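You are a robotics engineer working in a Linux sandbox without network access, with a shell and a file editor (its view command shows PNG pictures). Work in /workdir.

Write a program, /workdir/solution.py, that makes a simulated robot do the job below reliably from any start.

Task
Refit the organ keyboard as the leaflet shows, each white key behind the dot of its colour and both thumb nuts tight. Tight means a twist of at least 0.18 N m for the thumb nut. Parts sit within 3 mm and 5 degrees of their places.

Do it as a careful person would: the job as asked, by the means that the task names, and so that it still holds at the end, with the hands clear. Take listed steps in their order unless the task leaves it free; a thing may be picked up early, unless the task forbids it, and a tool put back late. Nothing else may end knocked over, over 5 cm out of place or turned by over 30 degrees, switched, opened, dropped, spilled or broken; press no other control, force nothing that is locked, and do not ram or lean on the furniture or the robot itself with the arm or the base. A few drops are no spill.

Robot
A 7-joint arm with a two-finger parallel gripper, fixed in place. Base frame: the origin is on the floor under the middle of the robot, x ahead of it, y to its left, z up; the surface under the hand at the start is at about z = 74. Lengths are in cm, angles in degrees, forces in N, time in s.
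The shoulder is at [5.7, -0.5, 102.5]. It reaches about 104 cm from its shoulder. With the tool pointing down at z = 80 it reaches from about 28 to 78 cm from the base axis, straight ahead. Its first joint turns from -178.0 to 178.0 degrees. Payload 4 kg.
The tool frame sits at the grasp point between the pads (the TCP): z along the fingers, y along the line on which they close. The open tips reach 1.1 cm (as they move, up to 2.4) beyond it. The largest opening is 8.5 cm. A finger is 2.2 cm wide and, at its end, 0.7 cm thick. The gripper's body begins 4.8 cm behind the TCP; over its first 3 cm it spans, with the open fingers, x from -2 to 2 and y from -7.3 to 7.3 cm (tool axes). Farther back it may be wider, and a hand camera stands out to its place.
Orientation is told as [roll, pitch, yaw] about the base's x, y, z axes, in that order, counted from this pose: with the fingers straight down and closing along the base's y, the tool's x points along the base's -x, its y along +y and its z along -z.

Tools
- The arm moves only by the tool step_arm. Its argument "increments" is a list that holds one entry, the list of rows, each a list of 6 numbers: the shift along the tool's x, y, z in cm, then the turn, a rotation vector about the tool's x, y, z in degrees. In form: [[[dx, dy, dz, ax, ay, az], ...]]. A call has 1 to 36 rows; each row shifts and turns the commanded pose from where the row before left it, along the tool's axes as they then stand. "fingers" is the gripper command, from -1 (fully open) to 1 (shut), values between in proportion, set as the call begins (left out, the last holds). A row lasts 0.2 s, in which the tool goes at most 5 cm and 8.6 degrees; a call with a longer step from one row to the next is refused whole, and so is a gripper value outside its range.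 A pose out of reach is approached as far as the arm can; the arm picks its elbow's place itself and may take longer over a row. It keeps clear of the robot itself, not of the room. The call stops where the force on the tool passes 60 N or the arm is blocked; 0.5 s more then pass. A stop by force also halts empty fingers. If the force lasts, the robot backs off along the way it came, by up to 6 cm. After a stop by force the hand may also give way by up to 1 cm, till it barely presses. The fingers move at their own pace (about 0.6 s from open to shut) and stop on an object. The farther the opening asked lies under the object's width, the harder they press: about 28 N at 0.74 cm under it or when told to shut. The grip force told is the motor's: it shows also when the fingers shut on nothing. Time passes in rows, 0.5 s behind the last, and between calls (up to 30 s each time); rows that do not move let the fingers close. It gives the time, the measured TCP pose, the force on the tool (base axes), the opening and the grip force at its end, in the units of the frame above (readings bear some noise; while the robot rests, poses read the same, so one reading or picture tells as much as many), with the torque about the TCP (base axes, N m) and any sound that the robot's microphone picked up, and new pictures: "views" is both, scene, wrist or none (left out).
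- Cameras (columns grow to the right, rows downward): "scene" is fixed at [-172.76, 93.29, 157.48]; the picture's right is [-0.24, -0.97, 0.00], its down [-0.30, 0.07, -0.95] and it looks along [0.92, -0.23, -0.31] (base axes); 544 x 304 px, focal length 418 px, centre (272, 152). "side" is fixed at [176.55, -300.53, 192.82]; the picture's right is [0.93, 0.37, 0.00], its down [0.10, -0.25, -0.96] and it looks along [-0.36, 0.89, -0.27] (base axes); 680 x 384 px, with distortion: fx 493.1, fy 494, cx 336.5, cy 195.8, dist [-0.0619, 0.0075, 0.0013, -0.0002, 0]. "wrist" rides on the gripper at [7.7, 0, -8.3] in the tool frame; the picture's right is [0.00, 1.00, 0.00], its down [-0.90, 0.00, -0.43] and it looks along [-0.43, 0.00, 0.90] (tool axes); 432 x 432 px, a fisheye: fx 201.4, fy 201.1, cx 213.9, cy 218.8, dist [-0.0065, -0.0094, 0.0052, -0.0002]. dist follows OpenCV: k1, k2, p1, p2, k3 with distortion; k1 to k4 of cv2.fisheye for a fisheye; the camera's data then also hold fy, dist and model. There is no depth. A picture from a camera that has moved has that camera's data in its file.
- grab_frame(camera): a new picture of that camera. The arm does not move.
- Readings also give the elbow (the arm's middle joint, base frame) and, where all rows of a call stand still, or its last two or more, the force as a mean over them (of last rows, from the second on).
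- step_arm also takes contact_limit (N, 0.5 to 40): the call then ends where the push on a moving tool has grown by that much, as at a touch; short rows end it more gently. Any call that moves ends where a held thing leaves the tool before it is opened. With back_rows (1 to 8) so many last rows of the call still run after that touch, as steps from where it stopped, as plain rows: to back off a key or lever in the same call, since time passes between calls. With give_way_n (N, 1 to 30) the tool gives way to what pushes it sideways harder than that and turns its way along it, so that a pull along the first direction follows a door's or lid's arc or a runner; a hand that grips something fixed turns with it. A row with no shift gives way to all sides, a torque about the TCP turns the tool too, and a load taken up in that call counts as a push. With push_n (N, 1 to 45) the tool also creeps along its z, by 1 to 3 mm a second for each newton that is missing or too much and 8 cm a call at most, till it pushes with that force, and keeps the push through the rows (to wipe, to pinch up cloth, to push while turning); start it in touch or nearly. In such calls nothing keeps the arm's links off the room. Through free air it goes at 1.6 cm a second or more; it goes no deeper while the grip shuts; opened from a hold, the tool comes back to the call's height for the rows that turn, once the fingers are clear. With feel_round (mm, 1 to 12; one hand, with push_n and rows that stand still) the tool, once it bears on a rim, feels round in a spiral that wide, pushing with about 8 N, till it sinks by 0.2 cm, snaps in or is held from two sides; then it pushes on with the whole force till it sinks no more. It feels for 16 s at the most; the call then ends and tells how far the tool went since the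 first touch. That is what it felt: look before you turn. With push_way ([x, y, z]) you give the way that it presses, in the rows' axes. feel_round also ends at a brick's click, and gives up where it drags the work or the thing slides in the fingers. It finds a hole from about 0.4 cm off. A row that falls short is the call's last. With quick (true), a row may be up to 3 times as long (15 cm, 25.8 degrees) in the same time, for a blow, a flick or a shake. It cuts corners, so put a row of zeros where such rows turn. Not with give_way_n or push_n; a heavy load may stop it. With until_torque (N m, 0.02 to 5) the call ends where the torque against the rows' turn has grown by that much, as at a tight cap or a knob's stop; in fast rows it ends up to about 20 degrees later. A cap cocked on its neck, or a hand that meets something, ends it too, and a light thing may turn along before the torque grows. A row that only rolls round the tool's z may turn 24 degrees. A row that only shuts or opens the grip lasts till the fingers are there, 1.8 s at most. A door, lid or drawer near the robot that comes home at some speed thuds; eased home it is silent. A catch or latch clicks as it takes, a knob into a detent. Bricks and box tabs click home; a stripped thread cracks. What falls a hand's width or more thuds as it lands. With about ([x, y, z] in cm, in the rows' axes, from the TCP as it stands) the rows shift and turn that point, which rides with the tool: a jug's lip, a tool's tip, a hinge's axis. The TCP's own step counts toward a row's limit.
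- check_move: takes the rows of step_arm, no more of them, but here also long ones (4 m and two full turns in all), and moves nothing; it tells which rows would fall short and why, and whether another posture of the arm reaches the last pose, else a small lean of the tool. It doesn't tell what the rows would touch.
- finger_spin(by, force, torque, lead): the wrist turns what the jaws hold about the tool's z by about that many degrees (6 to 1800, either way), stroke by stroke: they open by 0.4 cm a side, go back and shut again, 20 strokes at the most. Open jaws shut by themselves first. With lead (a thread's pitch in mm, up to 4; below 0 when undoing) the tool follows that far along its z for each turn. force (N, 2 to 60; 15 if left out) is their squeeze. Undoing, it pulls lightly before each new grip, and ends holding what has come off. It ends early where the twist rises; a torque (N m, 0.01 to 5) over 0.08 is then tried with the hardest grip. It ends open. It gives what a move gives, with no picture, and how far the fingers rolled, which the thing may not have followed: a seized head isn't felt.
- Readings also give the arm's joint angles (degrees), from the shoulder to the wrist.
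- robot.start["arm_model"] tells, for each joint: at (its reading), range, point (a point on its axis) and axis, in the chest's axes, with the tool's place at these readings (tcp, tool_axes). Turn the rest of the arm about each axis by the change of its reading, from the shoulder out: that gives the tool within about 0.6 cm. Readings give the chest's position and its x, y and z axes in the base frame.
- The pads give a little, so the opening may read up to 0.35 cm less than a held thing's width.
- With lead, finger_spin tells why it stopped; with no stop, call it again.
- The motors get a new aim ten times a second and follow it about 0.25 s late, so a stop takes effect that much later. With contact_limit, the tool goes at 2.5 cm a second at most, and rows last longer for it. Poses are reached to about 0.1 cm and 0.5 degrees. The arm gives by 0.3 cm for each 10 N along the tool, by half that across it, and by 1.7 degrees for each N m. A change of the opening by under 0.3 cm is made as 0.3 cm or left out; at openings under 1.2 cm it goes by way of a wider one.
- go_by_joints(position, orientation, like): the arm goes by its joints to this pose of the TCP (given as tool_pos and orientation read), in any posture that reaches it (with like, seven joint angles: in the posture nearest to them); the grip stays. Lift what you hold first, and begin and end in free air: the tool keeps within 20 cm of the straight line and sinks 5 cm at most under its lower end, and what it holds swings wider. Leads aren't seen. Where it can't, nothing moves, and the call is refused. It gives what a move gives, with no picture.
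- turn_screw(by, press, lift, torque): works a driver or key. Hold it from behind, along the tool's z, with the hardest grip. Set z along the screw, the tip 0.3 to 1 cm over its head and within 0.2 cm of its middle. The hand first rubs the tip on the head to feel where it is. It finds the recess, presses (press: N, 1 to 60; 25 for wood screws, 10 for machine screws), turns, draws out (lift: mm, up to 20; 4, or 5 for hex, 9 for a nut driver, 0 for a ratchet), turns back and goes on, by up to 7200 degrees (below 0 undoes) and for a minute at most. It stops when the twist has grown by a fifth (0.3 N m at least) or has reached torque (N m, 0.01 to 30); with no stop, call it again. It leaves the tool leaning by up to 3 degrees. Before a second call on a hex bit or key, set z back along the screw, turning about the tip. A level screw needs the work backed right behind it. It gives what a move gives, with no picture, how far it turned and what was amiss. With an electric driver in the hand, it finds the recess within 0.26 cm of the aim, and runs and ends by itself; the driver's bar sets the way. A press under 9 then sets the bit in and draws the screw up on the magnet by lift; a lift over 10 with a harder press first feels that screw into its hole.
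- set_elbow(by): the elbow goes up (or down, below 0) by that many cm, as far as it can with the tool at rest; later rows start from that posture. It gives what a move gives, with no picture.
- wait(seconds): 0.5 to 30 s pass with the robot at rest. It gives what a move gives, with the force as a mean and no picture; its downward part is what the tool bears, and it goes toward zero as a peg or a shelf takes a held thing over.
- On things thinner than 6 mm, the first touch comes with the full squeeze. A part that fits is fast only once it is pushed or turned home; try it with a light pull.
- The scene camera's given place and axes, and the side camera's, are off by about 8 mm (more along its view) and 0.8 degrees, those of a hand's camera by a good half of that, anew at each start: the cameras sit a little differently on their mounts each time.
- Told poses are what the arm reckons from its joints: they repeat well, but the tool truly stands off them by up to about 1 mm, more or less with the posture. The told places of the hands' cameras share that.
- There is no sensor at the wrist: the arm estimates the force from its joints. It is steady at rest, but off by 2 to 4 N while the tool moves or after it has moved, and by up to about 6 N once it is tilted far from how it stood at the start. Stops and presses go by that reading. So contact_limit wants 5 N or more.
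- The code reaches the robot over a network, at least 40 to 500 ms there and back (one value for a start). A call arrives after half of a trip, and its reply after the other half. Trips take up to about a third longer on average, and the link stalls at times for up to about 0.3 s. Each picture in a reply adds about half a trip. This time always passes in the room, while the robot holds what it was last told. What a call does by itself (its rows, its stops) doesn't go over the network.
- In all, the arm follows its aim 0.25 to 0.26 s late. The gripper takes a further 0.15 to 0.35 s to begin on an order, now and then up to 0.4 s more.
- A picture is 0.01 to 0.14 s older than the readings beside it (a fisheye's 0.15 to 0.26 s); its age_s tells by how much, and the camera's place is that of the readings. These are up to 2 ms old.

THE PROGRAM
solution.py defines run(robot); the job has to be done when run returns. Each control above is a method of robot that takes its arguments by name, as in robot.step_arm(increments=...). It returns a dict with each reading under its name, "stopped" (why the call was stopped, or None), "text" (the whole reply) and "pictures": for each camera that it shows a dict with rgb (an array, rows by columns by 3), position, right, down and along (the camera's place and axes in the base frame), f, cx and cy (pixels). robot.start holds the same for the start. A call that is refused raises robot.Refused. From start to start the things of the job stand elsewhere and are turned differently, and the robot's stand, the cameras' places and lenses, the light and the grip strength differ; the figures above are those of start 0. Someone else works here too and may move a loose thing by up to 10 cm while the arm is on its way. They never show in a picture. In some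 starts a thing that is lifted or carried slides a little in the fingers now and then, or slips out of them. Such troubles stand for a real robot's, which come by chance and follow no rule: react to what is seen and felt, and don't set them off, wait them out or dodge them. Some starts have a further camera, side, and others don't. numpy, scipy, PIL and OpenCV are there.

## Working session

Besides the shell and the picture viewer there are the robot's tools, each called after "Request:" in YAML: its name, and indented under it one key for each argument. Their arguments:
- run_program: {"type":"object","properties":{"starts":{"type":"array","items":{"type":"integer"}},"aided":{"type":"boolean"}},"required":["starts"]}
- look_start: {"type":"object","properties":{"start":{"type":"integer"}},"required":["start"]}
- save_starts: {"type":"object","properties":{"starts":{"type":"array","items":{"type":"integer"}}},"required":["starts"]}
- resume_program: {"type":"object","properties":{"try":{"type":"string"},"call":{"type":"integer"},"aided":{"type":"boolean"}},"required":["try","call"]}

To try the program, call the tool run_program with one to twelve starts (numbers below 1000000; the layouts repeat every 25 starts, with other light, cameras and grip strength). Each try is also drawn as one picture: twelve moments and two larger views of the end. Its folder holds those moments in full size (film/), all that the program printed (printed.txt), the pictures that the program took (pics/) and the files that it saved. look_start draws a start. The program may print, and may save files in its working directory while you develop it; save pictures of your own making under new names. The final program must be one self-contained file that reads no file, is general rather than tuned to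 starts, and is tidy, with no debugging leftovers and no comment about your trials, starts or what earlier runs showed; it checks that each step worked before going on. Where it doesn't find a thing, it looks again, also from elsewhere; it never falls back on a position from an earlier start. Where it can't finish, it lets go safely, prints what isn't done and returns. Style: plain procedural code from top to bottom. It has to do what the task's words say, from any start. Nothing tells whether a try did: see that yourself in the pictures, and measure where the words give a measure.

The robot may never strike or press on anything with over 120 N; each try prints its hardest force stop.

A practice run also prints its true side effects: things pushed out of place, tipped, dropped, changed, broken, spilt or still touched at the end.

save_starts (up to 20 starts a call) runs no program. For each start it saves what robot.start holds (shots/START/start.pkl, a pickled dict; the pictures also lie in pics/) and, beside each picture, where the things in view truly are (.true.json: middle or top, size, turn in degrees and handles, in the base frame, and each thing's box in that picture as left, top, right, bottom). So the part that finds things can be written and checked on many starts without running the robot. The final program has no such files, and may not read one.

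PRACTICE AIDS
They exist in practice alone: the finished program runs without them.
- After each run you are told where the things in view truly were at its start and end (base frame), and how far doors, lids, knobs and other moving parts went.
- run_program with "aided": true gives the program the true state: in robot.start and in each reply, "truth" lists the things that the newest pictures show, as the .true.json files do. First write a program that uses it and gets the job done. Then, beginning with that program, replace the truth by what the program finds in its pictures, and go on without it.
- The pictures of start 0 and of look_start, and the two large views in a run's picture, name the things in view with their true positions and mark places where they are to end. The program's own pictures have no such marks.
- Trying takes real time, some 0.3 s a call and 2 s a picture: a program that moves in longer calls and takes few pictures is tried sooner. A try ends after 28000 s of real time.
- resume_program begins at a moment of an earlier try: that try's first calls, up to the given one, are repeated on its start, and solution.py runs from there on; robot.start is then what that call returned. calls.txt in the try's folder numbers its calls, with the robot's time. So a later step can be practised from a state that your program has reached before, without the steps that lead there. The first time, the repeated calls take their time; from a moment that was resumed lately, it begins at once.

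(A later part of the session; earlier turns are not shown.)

```bash
cd /workdir && awk '/#648 /,/#659 /' runs/029_start21/trace.txt | cut -c1-250 | sed 's/do_stage.install.//'; echo; awk '/#834 /,/#885 /' runs/029_start21/trace.txt | grep -v "find_stray/[tsl]" | cut -c1-330 | sed 's/do_stage.install.//; s/pol=[^]]*\]//'
```

```text
  #648 t=1568 pick_up/grasp/travel/swing p=[ 55.28 -17.14  85.06] pol=[-19.  52. 135.  -0.   0.] w=4.08 F=[-1.4  0.  -0.9] j3,7=-46,106  
  #649 t=1570 pick_up/grasp/travel/swing p=[ 65.46 -16.05  85.09] pol=[-15.  62. 135.   0.  -0.] w=4.08 F=[-2.3 -0.3 -0.4] j3,7=-44,113  
  #650 t=1572 pick_up/grasp/travel/swing p=[ 65.49 -15.96  83.89] pol=[-15.  62. 135.   0.  -0.] w=4.08 F=[-0.2 -0.5 -0.4] j3,7=-44,113  
  #651 t=1574 pick_up/grasp/straighten_arm p=[ 65.5  -15.91  83.89] pol=[-15.  62. 135.   0.  -0.] w=4.08 F=[-0.9  0.3 -1.2] j3,7=-18,125  
  #652 t=1577 pick_up/grasp/move p=[ 65.55 -16.04  79.68] pol=[-15.  62. 135.   0.  -0.] w=4.08 F=[-2.2 -1.2 -0.7] j3,7=-18,125  
  #653 t=1578 pick_up/grasp/close_look/look P130 p=[ 65.57 -15.99  79.67] pol=[-15.  62. 135.   0.  -0.] w=4.08 F=[-2.4 -1.1 -0.8] j3,7=-18,125  
  #654 t=1580 pick_up/grasp/move p=[ 65.45 -15.95  78.88] pol=[-15.  62. 135.  -0.  -0.] w=4.08 F=[ 0.2 -0.4 -0.1] j3,7=-18,124  
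  #655 t=1583 pick_up/grasp/move p=[ 65.51 -16.    76.85] pol=[-15.  62. 135.   0.  -0.] w=4.08 F=[-1.   1.1 -1.3] j3,7=-18,124  
  #656 t=1585 pick_up/grasp/set_fingers p=[ 65.5  -16.    76.86] pol=[-15.  62. 135.   0.  -0.] w=0.00 F=[-1.   1.1 -1.1] j3,7=-18,124  
  #657 t=1587 pick_up/grasp/set_fingers p=[ 65.5  -16.    76.86] pol=[-15.  62. 135.   0.  -0.] w=4.16 F=[-1.1  1.2 -1.2] j3,7=-18,124  
  #658 t=1589 pick_up/grasp/move p=[ 65.46 -16.03  79.91] pol=[-15.  62. 135.   0.  -0.] w=4.16 F=[-0.6 -0.9 -2.1] j3,7=-18,125  
>> PICK nut False
  #659 t=1592 whereabouts/find_stray/set_fingers p=[ 65.43 -16.02  79.86] pol=[-15.  62. 135.   0.  -0.] w=8.52 F=[-0.6 -0.9 -2.1] j3,7=-18,125  

  #834 t=2225 lower_in/travel/swing p=[60.16 -6.77 84.43]  w=2.40 F=[-1.2  0.  -1.3] j3,7=67,-111  
  #835 t=2227 lower_in/line_up/move p=[60.25 -6.81 84.44]  w=2.40 F=[-0.9  0.2 -2.1] j3,7=68,-111  
  #836 t=2228 lower_in/line_up/look P159 p=[60.36 -6.93 84.48]  w=2.40 F=[-0.9  0.2 -2. ] j3,7=68,-111  
>> held nut [ 0.01 -0.02  0.   -0.05  0.   -0.  ] True share 0.89
>> bed True [ 53.11   3.76  74.08  -0.06   0.09 -85.04] share 0.85
>> ends nut [0.18 0.1  0.02 0.17 0.1  0.03]
  #837 t=2230 lower_in/line_up/move p=[60.19 -6.82 83.39]  w=2.40 F=[-0.9  0.   0.9] j3,7=67,-111  
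  #838 t=2232 lower_in/line_up/look P160 p=[60.17 -6.79 83.38]  w=2.40 F=[-0.9  0.1  1. ] j3,7=67,-111  
>> held nut [-0.   -0.02  0.   -0.05 -0.    0.  ] True share 0.84
>> bed True [ 53.11   3.76  74.06  -0.07   0.12 -85.07] share 0.89
>> ends nut [-0.04 -0.01  0.05 -0.03 -0.01  0.06]
  #839 t=2236 lower_in/move p=[60.16 -6.78 82.31]  w=2.40 F=[-2.   0.8  0.7] j3,7=66,-110 stopped in row 16: the force on the tool changed by as much as was ask 
  #840 t=2238 lower_in/look P161 p=[60.19 -6.77 82.33]  w=2.40 F=[-1.8  0.8  0.6] j3,7=66,-110  
>> held nut [ 0.02 -0.02  0.   -0.05 -0.    0.  ] True share 0.94
>> ends nut [-0.02  0.02  0.7  -0.03  0.02  0.71]
>> LOWER nut True
  #841 t=2298 make_fast/tighten p=[60.19 -6.8  82.2 ]  w=3.60 F=[ 0.   0.3 -1.5] j3,7=53,-167  
  #842 t=2370 make_fast/tighten p=[60.21 -6.81 82.37]  w=3.60 F=[-0.9  0.5 -1.2] j3,7=52,-169  
  #843 t=2415 make_fast/tighten p=[60.08 -6.75 82.65]  w=0.00 F=[-1.8  0.7 -0.7] j3,7=7,-17 the grip shut on nothing 
>> TIGHT False
  #844 t=2418 make_fast/back_off/set_fingers p=[60.09 -6.76 82.67]  w=4.12 F=[-0.3  0.8  0.2] j3,7=7,-17  
  #845 t=2420 make_fast/back_off/move p=[60.06 -6.73 84.69]  w=4.12 F=[-1.4  0.9 -2.9] j3,7=7,-18  
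  #846 t=2423 make_fast/back_off/set_fingers p=[60.05 -6.73 84.64]  w=8.52 F=[-1.2  1.  -2.7] j3,7=7,-18  
  #847 t=2424 make_fast/back_off/travel/swing p=[60.05 -6.75 85.28]  w=8.52 F=[-1.5 -0.9 -2.3] j3,7=7,-18  
  #848 t=2426 make_fast/back_off/travel/swing p=[54.24 -7.32 85.24]  w=8.52 F=[-0.3 -0.1 -0.4] j3,7=6,-16  
  #849 t=2431 make_fast/back_off/travel/swing p=[54.49 -7.46 85.3 ]  w=8.52 F=[-1.5  0.6 -0.1] j3,7=41,-123  
  #850 t=2433 make_fast/back_off/travel/swing p=[60.18 -6.89 85.18]  w=8.52 F=[-3.2 -0.4 -0.3] j3,7=40,-126  
  #851 t=2435 make_fast/back_off/look P162 p=[60.16 -6.87 85.21]  w=8.52 F=[-3.3 -0.3 -0.3] j3,7=40,-126  
>> bed True [ 53.12   3.73  74.03  -0.03   0.07 -85.12] share 0.87
>> ends nut [-0.04 -0.01  0.06 -0.04 -0.01  0.06]
>> SEATED nut True share 0.78
>> STRAY nut near [60.18 -6.86 78.76] ('nut', array([60.06, -6.84, 78.76]), np.float64(2.0), 'tilt 5 share 0.76')
  #864 t=2468 lies_in/set_fingers p=[60.3  -6.95 89.  ]  w=3.76 F=[-1.7 -1.2 -0.3] j3,7=-22,88  
  #865 t=2470 lies_in/travel/swing p=[54.25 -7.53 89.08]  w=3.76 F=[-0.3  1.1 -1.3] j3,7=-23,87  
  #866 t=2478 lies_in/travel/swing p=[54.25 -7.53 88.93]  w=3.76 F=[-2.4 -1.  -1.5] j3,7=42,-124  
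  #867 t=2479 lies_in/travel/swing p=[54.28 -7.55 88.96]  w=3.76 F=[-0.5  0.2 -1.1] j3,7=42,-125  
  #868 t=2481 lies_in/travel/swing p=[60.21 -6.89 89.04]  w=3.76 F=[-2.1 -0.4 -0.3] j3,7=41,-128  
  #869 t=2483 lies_in/travel/swing p=[60.2  -6.85 84.2 ]  w=3.76 F=[-3.1  1.   0.3] j3,7=39,-126  
  #870 t=2486 lies_in/move p=[60.15 -6.86 81.66]  w=3.76 F=[-1.7 -0.9 -0.6] j3,7=38,-124  
  #871 t=2512 lies_in/tighten p=[60.02 -6.76 81.67]  w=3.72 F=[ 0.2 -0.9 -0.8] j3,7=18,-56 the twist at the wrist rose to the torque asked for 
>> TIGHT True
  #872 t=2514 lies_in/back_off/set_fingers p=[60.02 -6.76 81.67]  w=4.12 F=[ 0.3 -1.  -0.8] j3,7=18,-56  
  #873 t=2516 lies_in/back_off/move p=[60.03 -6.79 83.66]  w=4.12 F=[-2.1 -0.6 -1.9] j3,7=18,-57  
  #874 t=2519 lies_in/back_off/set_fingers p=[60.03 -6.79 83.64]  w=8.52 F=[-2.2 -0.6 -2. ] j3,7=18,-57  
  #875 t=2521 lies_in/back_off/travel/swing p=[60.1  -6.72 85.31]  w=8.52 F=[-1.   0.1 -2.2] j3,7=18,-57  
  #876 t=2522 lies_in/back_off/travel/swing p=[54.19 -7.39 85.21]  w=8.52 F=[-0.3 -0.4 -0.8] j3,7=19,-56  
  #877 t=2526 lies_in/back_off/travel/swing p=[54.31 -7.46 85.24]  w=8.52 F=[-2.5  1.6 -0.1] j3,7=40,-123  
  #878 t=2528 lies_in/back_off/travel/swing p=[60.25 -6.92 85.29]  w=8.52 F=[-1.  -0.5 -2. ] j3,7=40,-127  
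  #879 t=2529 lies_in/back_off/look P166 p=[60.31 -6.94 85.35]  w=8.52 F=[-2.1 -0.1 -1.7] j3,7=40,-126  
>> bed True [ 53.12   3.74  74.06  -0.03   0.09 -85.12] share 0.87
>> ends nut [-0.04 -0.01  0.05 -0.04 -0.01  0.05]
>> SEATED nut True share 0.75
>> INSTALLED nut
  #880 t=2531 do_stage/inspect/set_fingers p=[60.31 -6.94 85.34]  w=8.52 F=[-2.  -0.2 -1.7] j3,7=40,-126  
  #881 t=2533 do_stage/inspect/travel/swing p=[54.28 -7.5  85.34]  w=8.52 F=[ 0.7  0.  -2.5] j3,7=41,-123  
  #882 t=2536 do_stage/inspect/travel/swing p=[52.78  7.58 85.35]  w=8.52 F=[-0.7 -2.1 -0.5] j3,7=46,-154  
  #883 t=2537 do_stage/inspect/travel/swing p=[55.78  7.91 85.28]  w=8.52 F=[-1.9  0.8 -2.8] j3,7=45,-155  
  #884 t=2539 do_stage/inspect/look P167 p=[55.76  7.98 85.32]  w=8.52 F=[-2.2  0.7 -2.4] j3,7=45,-155  
>> bed True [ 53.15   3.74  74.07  -0.18  -0.05 -84.95] share 0.93
>> SEATED nut False share 0.00
>> ends nut [ 0.01 -0.02 -0.01  0.01 -0.02 -0.01]
>> SEATED nut True share 0.88
  #885 t=2541 do_stage/inspect/travel/swing p=[56.47  0.05 85.3 ]  w=8.52 F=[-1.9  1.5 -0.3] j3,7=45,-146  
```

```bash
cd /workdir && for r in runs/02[3579]_*; do grep -E "tighten|LOWER nut True" -B3 $r/trace.txt | grep -E "tighten|lower_in/look" | awk -v r=$r '{for(i=1;i<=NF;i++){if($i~/^pol=/)z=$(i-1); if($i~/^j3,7/)j=$i; if($i~/^t=/)t=$i}; if(z=="]")z="?"; if($3~/look/)printf "\n%s z0=%s", substr(r,6), z; else printf " -> %s(%s)%s", z, substr(j,6), ($0~/torque asked/)?"T":($0~/nothing/)?"NOTHING":""}' ; done | tr -d ']' | grep -- "->"; echo; grep -h "tighten" runs/027_start16/trace.txt | head -3 | cut -c1-400
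```

```text
023_start11 z0=82.32 -> 82.13(38,-139) -> 81.94(42,-166) -> 81.82(27,-110)T
023_start11 z0=82.23 -> 82.14(40,-158) -> 81.94(42,-158) -> 81.66(32,-117)T
023_start7 z0=? -> 82.05(28,-142) -> 81.82(36,-167) -> 81.69(-5,-34)T
023_start7 z0=82.28 -> 82.02(46,-170) -> 81.87(44,-171) -> 81.82(23,-99)T
023_start8 z0=82.25 -> 81.92(23,-147) -> 81.63(29,-163) -> 81.65(-12,-13)T
023_start9 z0=82.28 -> 82.12(38,-134) -> 82.01(48,-166) -> 82.04(8,-34)T
023_start9 z0=82.42 -> 82.41(48,-169) -> 82.34(51,-168) -> 82.29(36,-112)T
025_start12 z0=82.24 -> 82.02(52,-175) -> 81.86(46,-170) -> 81.79(9,-63)T -> 82.17(36,-168) -> 82.05(36,-168) -> 81.94(23,-121)T
025_start13 z0=82.15 -> 82.15(36,-164) -> ?(36,-164) -> 82.18(19,-100)T
025_start14 z0=? -> 81.84(31,-143) -> 81.55(34,-162) -> 81.45(-4,-30)T
025_start14 z0=82.23 -> 82.13(34,-161) -> 81.92(34,-160) -> 81.78(22,-115)T
027_start16 z0=82.15 -> 81.92(58,-172) -> 81.64(60,-172) -> 81.57(22,-60)T
027_start16 z0=82.27 -> 82.22(43,-163) -> 82.06(43,-163) -> 82.03(16,-63)T
027_start17 z0=82.25 -> 81.88(33,-138) -> 81.76(41,-162) -> 81.78(4,-37)T
027_start17 z0=82.28 -> ?(52,-163) -> 81.94(51,-164) -> 81.98(31,-92)T
027_start22 z0=82.18 -> 81.93(39,-132) -> 81.82(48,-169) -> 81.81(8,-37)T
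027_start22 z0=82.13 -> 81.73(48,-165) -> ?(47,-165) -> 81.24(25,-82)T
027_start23 z0=82.27 -> 81.97(36,-166) -> 81.84(36,-166) -> 81.79(4,-46)T
027_start23 z0=82.18 -> 81.95(52,-172) -> 81.83(54,-172) -> 81.72(3,-33)T
029_start21 z0=82.28 -> 82.25(39,-135) -> ?(44,-161) -> 82.23(36,-133)T
029_start21 z0=82.33 -> ?(53,-167) -> 82.37(52,-169) -> 82.65(7,-17)NOTHING -> 81.67(18,-56)T

  #471 t=988 do_stage/install/make_fast/tighten p=[42.55  5.68 81.92] pol=[  9.  37. 138.   1.  -0.] w=3.84 F=[-1.2 -2.4 -0.4] j3,7=58,-172  
  #472 t=1060 do_stage/install/make_fast/tighten p=[42.63  5.69 81.64] pol=[  9.  37. 138.  -0.  -0.] w=3.80 F=[-0.1 -2.   0.1] j3,7=60,-172  
  #473 t=1113 do_stage/install/make_fast/tighten p=[42.76  5.6  81.57] pol=[  9.  37. -80.  -0.  -0.] w=3.80 F=[-0.5 -3.1  2.4] j3,7=22,-60 the twist at the wrist rose to the torque asked for 
```

```bash
cd /workdir && wc -l src/*.py && cat src/h_fit.py
```

```text
  285 src/a_shapes.py
  130 src/b_vision.py
  174 src/c_detect.py
  184 src/d_motion.py
  165 src/e_survey.py
  112 src/f_stray.py
  296 src/g_handle.py
  147 src/h_fit.py
   49 src/i_run.py
 1542 total
# ---------------------------------------------------------------- fitting the parts

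# Heights over the seat: where a part is first looked at, where it is lined up, down to where it is
# then lowered, and under which both its ends must be to show that it has caught its pins or studs.
HEIGHTS = {name: (3.6, 1.5, 0.5 - GRIPS[name][2], 0.8) for name in COLOURS}
HEIGHTS.update(black=(3.6, 1.5, -0.15, 0.6), rail=(3.6, 2.7, 1.7, 2.0), nut=(2.8, 1.7, 0.3, 0.9))
NUDGES = [(0, 0), (0, 0), (0, 0.12), (0, -0.12), (0.1, 0), (-0.1, 0)]
THREAD = 1.0                                      # pitch in mm
TIGHT, LEAST_TIGHT = 0.26, 0.2                    # N m


def end_misses(name, pose, seat):
    """How far the two ends of a part lie from where a seat in the bed wants them, in the seat's axes."""
    ends = 0.9 * spine(name)[[0, -1]]
    return apply(inverse(room["bed"] @ seat) @ pose, ends) - ends


def easy_seat(name, seat):
    """The same seat, turned as the part allows, to keep the wrist off its limit."""
    def roll(turned):
        return polar(room["bed"] @ turned @ OVER_HEAD)[3]

    if name == "rail":
        return min((seat, seat @ frame(yaw=180)), key=lambda turned: abs(abs(roll(turned)) - 95))
    if name == "nut":
        return seat @ frame(yaw=np.clip(roll(seat), -150, 150) - roll(seat))
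    return seat


def line_up(place, tolerance, low):
    """Steer the held part by sight to a place over the bed; tells whether it is well held and the bed is there."""
    for _ in range(4):
        move(holding(room["bed"] @ place), pace=0.8, contact_limit=10.0)
        view = look()
        if not (measure_held(view, low=low) and well_held()):
            return False
        part = view["tool"] @ arm["held"]
        if not measure_bed(view, [(FORMS[arm["part"]], part)]):
            return False
        if abs(end_misses(arm["part"], part, place)[:, :2]).max() < tolerance:
            break
    return True


def lower_in(name, seat):
    """Carry the held part to its seat and lower it; tells whether it has caught its pins or studs."""
    high, hover, lowest, caught = HEIGHTS[name]
    viewing = seat @ frame(0, -2.0 if name == "black" else 0, high)      # a black key's front shows against the white ones
    if not (travel(holding(room["bed"] @ viewing)) and still_held()):
        return False
    for attempt, nudge in enumerate(NUDGES):
        aim = seat @ frame(*nudge)
        if attempt % 2 == 0 and not line_up(viewing, 0.4, False):
            return False
        if name == "black":
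            move(holding(room["bed"] @ raised(aim, hover + 0.8)), pace=0.8)
        if not (still_held() and line_up(raised(aim, hover), 0.08, True)):
            return False
        move(holding(room["bed"] @ raised(aim, lowest)), pace=0.12, contact_limit=8.0)
        view = look()
        if measure_held(view, low=True) and end_misses(name, view["tool"] @ arm["held"], seat)[:, 2].max() < caught:
            return True
        move(raised(arm["pose"], 1.2 if attempt % 2 == 0 else 2.6), pace=0.6)
        if not still_held():
            return False
    return False


def seated(view, name, seat):
    """Whether a view shows a part lying in its seat."""
    place = room["bed"] @ seat
    others = [(form, pose) for form, pose in fitted_parts() if np.linalg.norm(pose[:3, 3] - place[:3, 3]) > 0.01]
    form, spread, radii, enough = FORMS[name], (0.2, 0.3, 0.5, 3, 0.5, 1), (6, 4, 3, 2, 1.5), 0.5
    if name == "black":
        form, spread, radii = BLACK_TAIL, (0.05, 0.02, 0.5, 0.01, 0.01, 0.01), (2, 1.5, 1.5)
    if name == "rail":
        spread, radii, enough = (0.1, 0.1, 0.005, 0.02, 0.02, 0.3), (3, 2, 1.5), 0.65
    if name == "nut":
        spread = (0.02, 0.02, 0.5, 0.01, 0.01, 0.01)
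    pose, share = fit([view], form, place, spread, others, radii)
    return share > enough and abs(end_misses(name, pose, seat)).max() < 0.3


def back_off(name, seat, opening):
    """Open the fingers no more than there is room for, rise and look; tells whether the part lies in its seat."""
    arm["held"] = None
    set_fingers(opening)
    move(raised(arm["pose"], 2.0), pace=0.6)
    set_fingers(8.5)
    if name in ("black", "nut"):
        travel(raised(room["bed"] @ easy_seat(name, seat) @ frame(*GRIPS[name][:3]) @ OVER_HEAD, 6), 0)
    view = look()
    measure_bed(view, [(FORMS[name], room["bed"] @ seat)])
    return seated(view, name, seat)


def tighten():
    """Spin the nut between the fingers down its stud; tells whether it came to take the twist asked for."""
    arm["held"] = None
    for turn, torque in [(1080, TIGHT)] * 4 + [(180, (TIGHT + LEAST_TIGHT) / 2), (180, LEAST_TIGHT)]:
        stop = note(arm["robot"].finger_spin(by=turn, lead=THREAD, torque=torque))["stopped"] or ""
        if "torque asked" in stop or "nothing" in stop:
            break
    return "torque asked" in stop


def make_fast(name, seat):
    """Finish a part that has caught its pins or studs and let go of it; tells whether it is in place."""
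    if name == "rail":
        move(holding(room["bed"] @ raised(seat, 0.2)), pace=0.15, contact_limit=10.0)
    tight = name != "nut" or tighten()
    return back_off(name, seat, GRIPS[name][3] + (1.5 if name == "nut" else 0.4)) and tight


def lies_in(name, pose, seat):
    """Whether a loose part is in its seat after all; a nut that stands on its stud is tightened there."""
    off = inverse(room["bed"] @ seat) @ pose
    if name != "nut":
        return min(abs(end_misses(name, turned, seat)).max() for turned in look_alikes(name, pose)) < 0.3
    if np.linalg.norm(off[:2, 3]) > 0.3 or off[2, 3] > 0.9 or tilt_of(off) > 12:
        return False
    grip = raised(room["bed"] @ easy_seat(name, seat) @ frame(*GRIPS[name][:3]) @ OVER_HEAD, TIP + max(off[2, 3], 0))
    set_fingers(GRIPS[name][3] + 1.2)
    travel(raised(grip, 2.5))
    move(grip, pace=0.4, contact_limit=8.0)
    tight = tighten()
    return (back_off(name, seat, GRIPS[name][3] + 1.5) or off[2, 3] < 0.3) and tight


def install(name, seat):
    """Fetch a part and fit it; whatever goes wrong, find it again, set it upright and try anew."""
    for _ in range(16):
        if not room["bed_seen"]:
            find_bed()
        label, pose = whereabouts(name)
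        if label == name and lies_in(name, pose, seat):
            forget(pose)
            return
        if label != name and can_turn(label, pose):
            turn_over(label, pose)
        elif pick_up(label, pose) and well_held() and lower_in(name, easy_seat(name, seat)):
            if make_fast(name, easy_seat(name, seat)):
                return
            room["astray"][name] = room["bed"] @ seat
        if still_held():
            put_down()
    raise Trouble(f"the {name} part could not be fitted")
```

```bash
cd /workdir && cat src/d_motion.py src/i_run.py
```

```text
# ---------------------------------------------------------------- moving the arm

STILL = [0.0] * 6
CLEARANCE = 10.5                         # the empty hand's TCP over the table on the way
OVER_TABLE, OVER_BED, OVER_STUDS = 3.5, 6.0, 7.2    # the same for the underside of a carried part
arm = {}                                 # the robot and what its last reply told
room = {}                                # what has been found out about the table


class Trouble(Exception):
    """A step of the job that could not be done."""


def note(reply):
    """Keep what a reply tells about the arm; poses are brought in line with the camera's told place."""
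    reading = TOOL_DOWN.copy()
    reading[:3, :3] = Rotation.from_euler("xyz", reply["orientation"], degrees=True).as_matrix() @ reading[:3, :3]
    reading[:3, 3] = reply["tool_pos"]
    arm.update(opening=reply["grip_width"], joints=reply["joint angles"], force=np.array(reply["ft_force"]))
    if "wrist" in (reply.get("pictures") or {}):
        arm["view"] = make_view(reply["pictures"]["wrist"], arm["opening"], arm["correction"])
        arm["bias"] = inverse(reading) @ arm["view"]["tool"]
    arm["pose"] = reading @ arm["bias"]
    return reply


def step(rows, **options):
    rows = [[float(v) for v in row] for row in rows]
    return note(arm["robot"].step_arm(increments=[rows], **options))


def look():
    """A picture taken at rest."""
    step([STILL] * 2, views="wrist")
    return arm["view"]


def set_fingers(opening):
    step([STILL] * 4, fingers=float(np.clip(1 - 2 * opening / 8.5, -1, 1)))


def eased(steps):
    """Fractions of the way for a move of this many full-speed rows, begun and ended gently."""
    n = int(np.ceil(steps)) + 3
    speed = np.minimum(np.minimum(np.arange(1, n + 1), np.arange(n, 0, -1)), 4)
    return np.cumsum(speed) / speed.sum()


def follow(poses, **options):
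    """Take the tool through these poses; tells whether it arrived."""
    for first in range(0, len(poses), 36):
        part = poses[first:first + 36]
        reply = step([untwist(inverse(a) @ b) for a, b in zip([arm["pose"]] + part, part)], **options)
        miss = untwist(inverse(arm["pose"]) @ part[-1])
        if reply["stopped"] or np.linalg.norm(miss[:3]) > 0.8 or np.linalg.norm(miss[3:]) > 3:
            return False
    return True


def move(goal, pace=2.5, **options):
    """Go straight to a pose nearby, by `pace` cm a row."""
    start = arm["pose"]
    way = untwist(inverse(start) @ goal)
    steps = max(np.linalg.norm(way[:3]) / pace, np.linalg.norm(way[3:]) / 6)
    return follow([start @ twist(share * way) for share in eased(steps)], **options)


def polar(pose):
    """A tool pose as bearing, distance from the arm's axis, height, wrist roll and two leans."""
    x, y = pose[:2, 3] - ARM_AXIS
    bearing = np.degrees(np.arctan2(y, x))
    local = frame(yaw=-bearing) @ pose @ TOOL_DOWN
    lean = np.degrees(np.arccos(np.clip(local[2, 2], -1, 1))) * unit(np.cross([0, 0, 1], local[:3, 2]))
    roll = yaw_of(twist([0, 0, 0, *-lean]) @ local) - 180
    return np.array([bearing, np.hypot(x, y), pose[2, 3], wrap(roll), lean[0], lean[1]])


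def from_polar(bearing, distance, height, roll, lean_x=0.0, lean_y=0.0):
    return (frame(*ARM_AXIS, 0, bearing) @ twist([distance, 0, height, lean_x, lean_y, 0])
            @ frame(yaw=roll + 180) @ TOOL_DOWN)


def swing(here, there, level=None):
    """Go from one polar pose to another in a straight line, which bends only to keep off the arm's foot.

    `level`, if given, sets the height of each pose on the way.
    """
    shares = np.linspace(0, 1, 41)[:, None]
    ends = [from_polar(*p)[:2, 3] - ARM_AXIS for p in (here, there)]
    x, y = (ends[0] + shares * (ends[1] - ends[0])).T
    path = here + shares * (there - here)
    path[:, 0] = np.degrees(np.arctan2(y, x))
    path[:, 1] = np.maximum(np.hypot(x, y), min(here[1], there[1], 34))
    if level:
        path = np.array([level(p) for p in path])
    poses = [from_polar(*p) for p in path]
    ways = np.array([untwist(inverse(a) @ b) for a, b in zip(poses, poses[1:])])
    pace = 4.0 if arm["held"] is None else 3.0
    rows = np.r_[0, np.cumsum(np.maximum(np.linalg.norm(ways[:, :3], axis=1) / pace, np.linalg.norm(ways[:, 3:], axis=1) / 7.5))]
    if rows[-1] < 0.1:
        return True
    return follow([from_polar(*[np.interp(share * rows[-1], rows, column) for column in path.T]) for share in eased(rows[-1])])


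def in_lane(point, beyond=0.0):
    """A polar pose drawn in, where it lies farther out, to the line along the table through the bed."""
    place = from_polar(*point)[:2, 3]
    outward, depth = room["lane"]
    place -= outward * max(place @ outward - depth - beyond, 0)
    return np.r_[polar(frame(*place))[:2], point[2:4], 0, 0]


def gap_to(thing, points):
    """How far points lie, seen from above, outside a thing's outline."""
    label, pose = thing[:2]
    return np.linalg.norm(np.clip(abs(apply(inverse(pose), points)[..., :2]) - HALF_SIZES[label], 0, None), axis=-1)


def spine(label):
    """Points along the middle of a part's underside."""
    return np.linspace(-1, 1, 9)[:, None] * [0, HALF_SIZES[label][1], 0]


def carry_height(tool):
    """The height of the TCP at which the held part passes low over the things beneath it."""
    part = tool @ arm["held"]
    things = [("bed", room["bed"], OVER_BED)] + [("nut", room["bed"] @ seat, OVER_STUDS) for seat in NUT_SEATS]
    needed = [thing[2] - 0.7 * max(gap_to(thing, apply(part, spine(arm["part"]))).min() - 1.5, 0) for thing in things]
    return room["table_z"] + max(OVER_TABLE, *needed) + tool[2, 3] - apply(part, corners_of(FORMS[arm["part"]]))[:, 2].min()


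def straighten_arm():
    """Bring the elbow back up where turns of the wrist have swung it aside."""
    if abs(arm["joints"][2]) > 35:
        note(arm["robot"].set_elbow(by=15.0))


def unwind_arm():
    """Rise and take the arm's plain posture, with the elbow straight over the line from the shoulder to the hand."""
    move(raised(arm["pose"], max(room["table_z"] + 28 - arm["pose"][2, 3], 0)))
    bearing, roll = polar(arm["pose"])[0], np.copysign(90, arm["joints"][6])
    place = from_polar(bearing, 45, room["table_z"] + 30, roll)[:3, 3]
    try:
        note(arm["robot"].go_by_joints(position=place.tolist(), orientation=[0.0, 0.0, float(wrap(bearing + roll + 180))],
                                       like=[float(bearing), 20.0, 0.0, 85.0, 0.0, 75.0, float(roll)]))
    except arm["robot"].Refused:
        straighten_arm()


def travel(goal, clearance=CLEARANCE):
    """Rise, go over to the goal and sink to it; tells whether the tool came close.

    Long ways and turns are made in the lane, clear of the leaflet behind the bed.
    A held part is carried low and is turned away from the bed.
    """
    if arm["held"] is None and (arm["joints"][1] < -5 or abs(arm["joints"][2]) > 85):
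        unwind_arm()
    here, there = polar(arm["pose"]), polar(goal)
    here[3] = arm["joints"][6] + wrap(here[3] - arm["joints"][6])
    short_way = here[3] + wrap(there[3] - here[3])
    if abs(short_way) < (195 if there[1] < 60 else 176) or abs(short_way - here[3]) < 8:
        there[3] = short_way
    height = max(room["table_z"] + clearance, here[2], there[2])

    def level(point):
        return np.r_[point[:2], height if arm["held"] is None else carry_height(from_polar(*point)), point[3:]]

    legs, turning = [here, there], abs(there[3] - here[3]) > 25
    if turning or abs(there[0] - here[0]) > 10:
        legs[1:1] = [in_lane(p) for p in legs]
    if turning and arm["held"] is not None:
        far, near = sorted(legs[1:3], key=lambda p: -gap_to(("bed", room["bed"]), from_polar(*p)[:3, 3]))
        legs.insert(2, np.r_[far[:3], np.clip(near[3], -165, 165), 0, 0])
    risen = swing(here, level(here)) or move(from_polar(*level(here)))
    if risen and all(swing(a, b, level) for a, b in zip(legs, legs[1:])):
        swing(level(there), there)
    miss = untwist(inverse(arm["pose"]) @ goal)
    return np.linalg.norm(miss[:3]) < 8 and np.linalg.norm(miss[3:]) < 15


def begin(robot):
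    arm.update(robot=robot, correction=np.eye(4), bias=np.eye(4), held=None)
    room.update(table_z=TABLE_Z, lane=(np.zeros(2), 0.0), bed=None, bed_seen=True, loose=[], astray={}, fitted=[])
    note(robot.start)
# ---------------------------------------------------------------- the job

STAGES = [list(zip(COLOURS, WHITE_SEATS)) + [("black", seat) for seat in BLACK_SEATS],
          [("rail", RAIL_SEAT)], [("nut", seat) for seat in NUT_SEATS]]


def inspect(steps):
    """Look the keyboard over from above; returns those of the steps whose parts do not lie in their seats."""
    set_fingers(8.5)
    for x in (-4, 4):
        if steps and travel(room["bed"] @ frame(x, 3, 11) @ OVER_HEAD, 11):
            view = look()
            measure_bed(view)
            steps = [(name, seat) for name, seat in steps if not seated(view, name, seat)]
    return steps


def do_stage(steps):
    """Fit these parts in their order, then look them over and see to any that is not in place."""
    for name, seat in steps:
        if not is_fitted(seat):
            install(name, seat)
            room["fitted"].append((name, seat))
    for name, seat in inspect(steps):
        room["fitted"] = [part for part in room["fitted"] if part[1] is not seat]
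        room["astray"][name] = room["bed"] @ seat
        install(name, seat)
        room["fitted"].append((name, seat))


def clear_hands():
    """Lay down what is held and rise."""
    if still_held():
        put_down()
    set_fingers(min(arm["opening"] + 0.4, 8.5))
    move(raised(arm["pose"], max(room["table_z"] + 20 - arm["pose"][2, 3], 0)))


def run(robot):
    begin(robot)
    try:
        survey()
        for steps in STAGES:
            do_stage(steps)
        print("The keyboard is refitted and both thumb nuts are tight.")
    except (Trouble, robot.Refused) as trouble:
        print(f"Stopped: {trouble}.")
        print("Not fitted:", ", ".join(name for steps in STAGES for name, seat in steps if not is_fitted(seat)))
    clear_hands()
```

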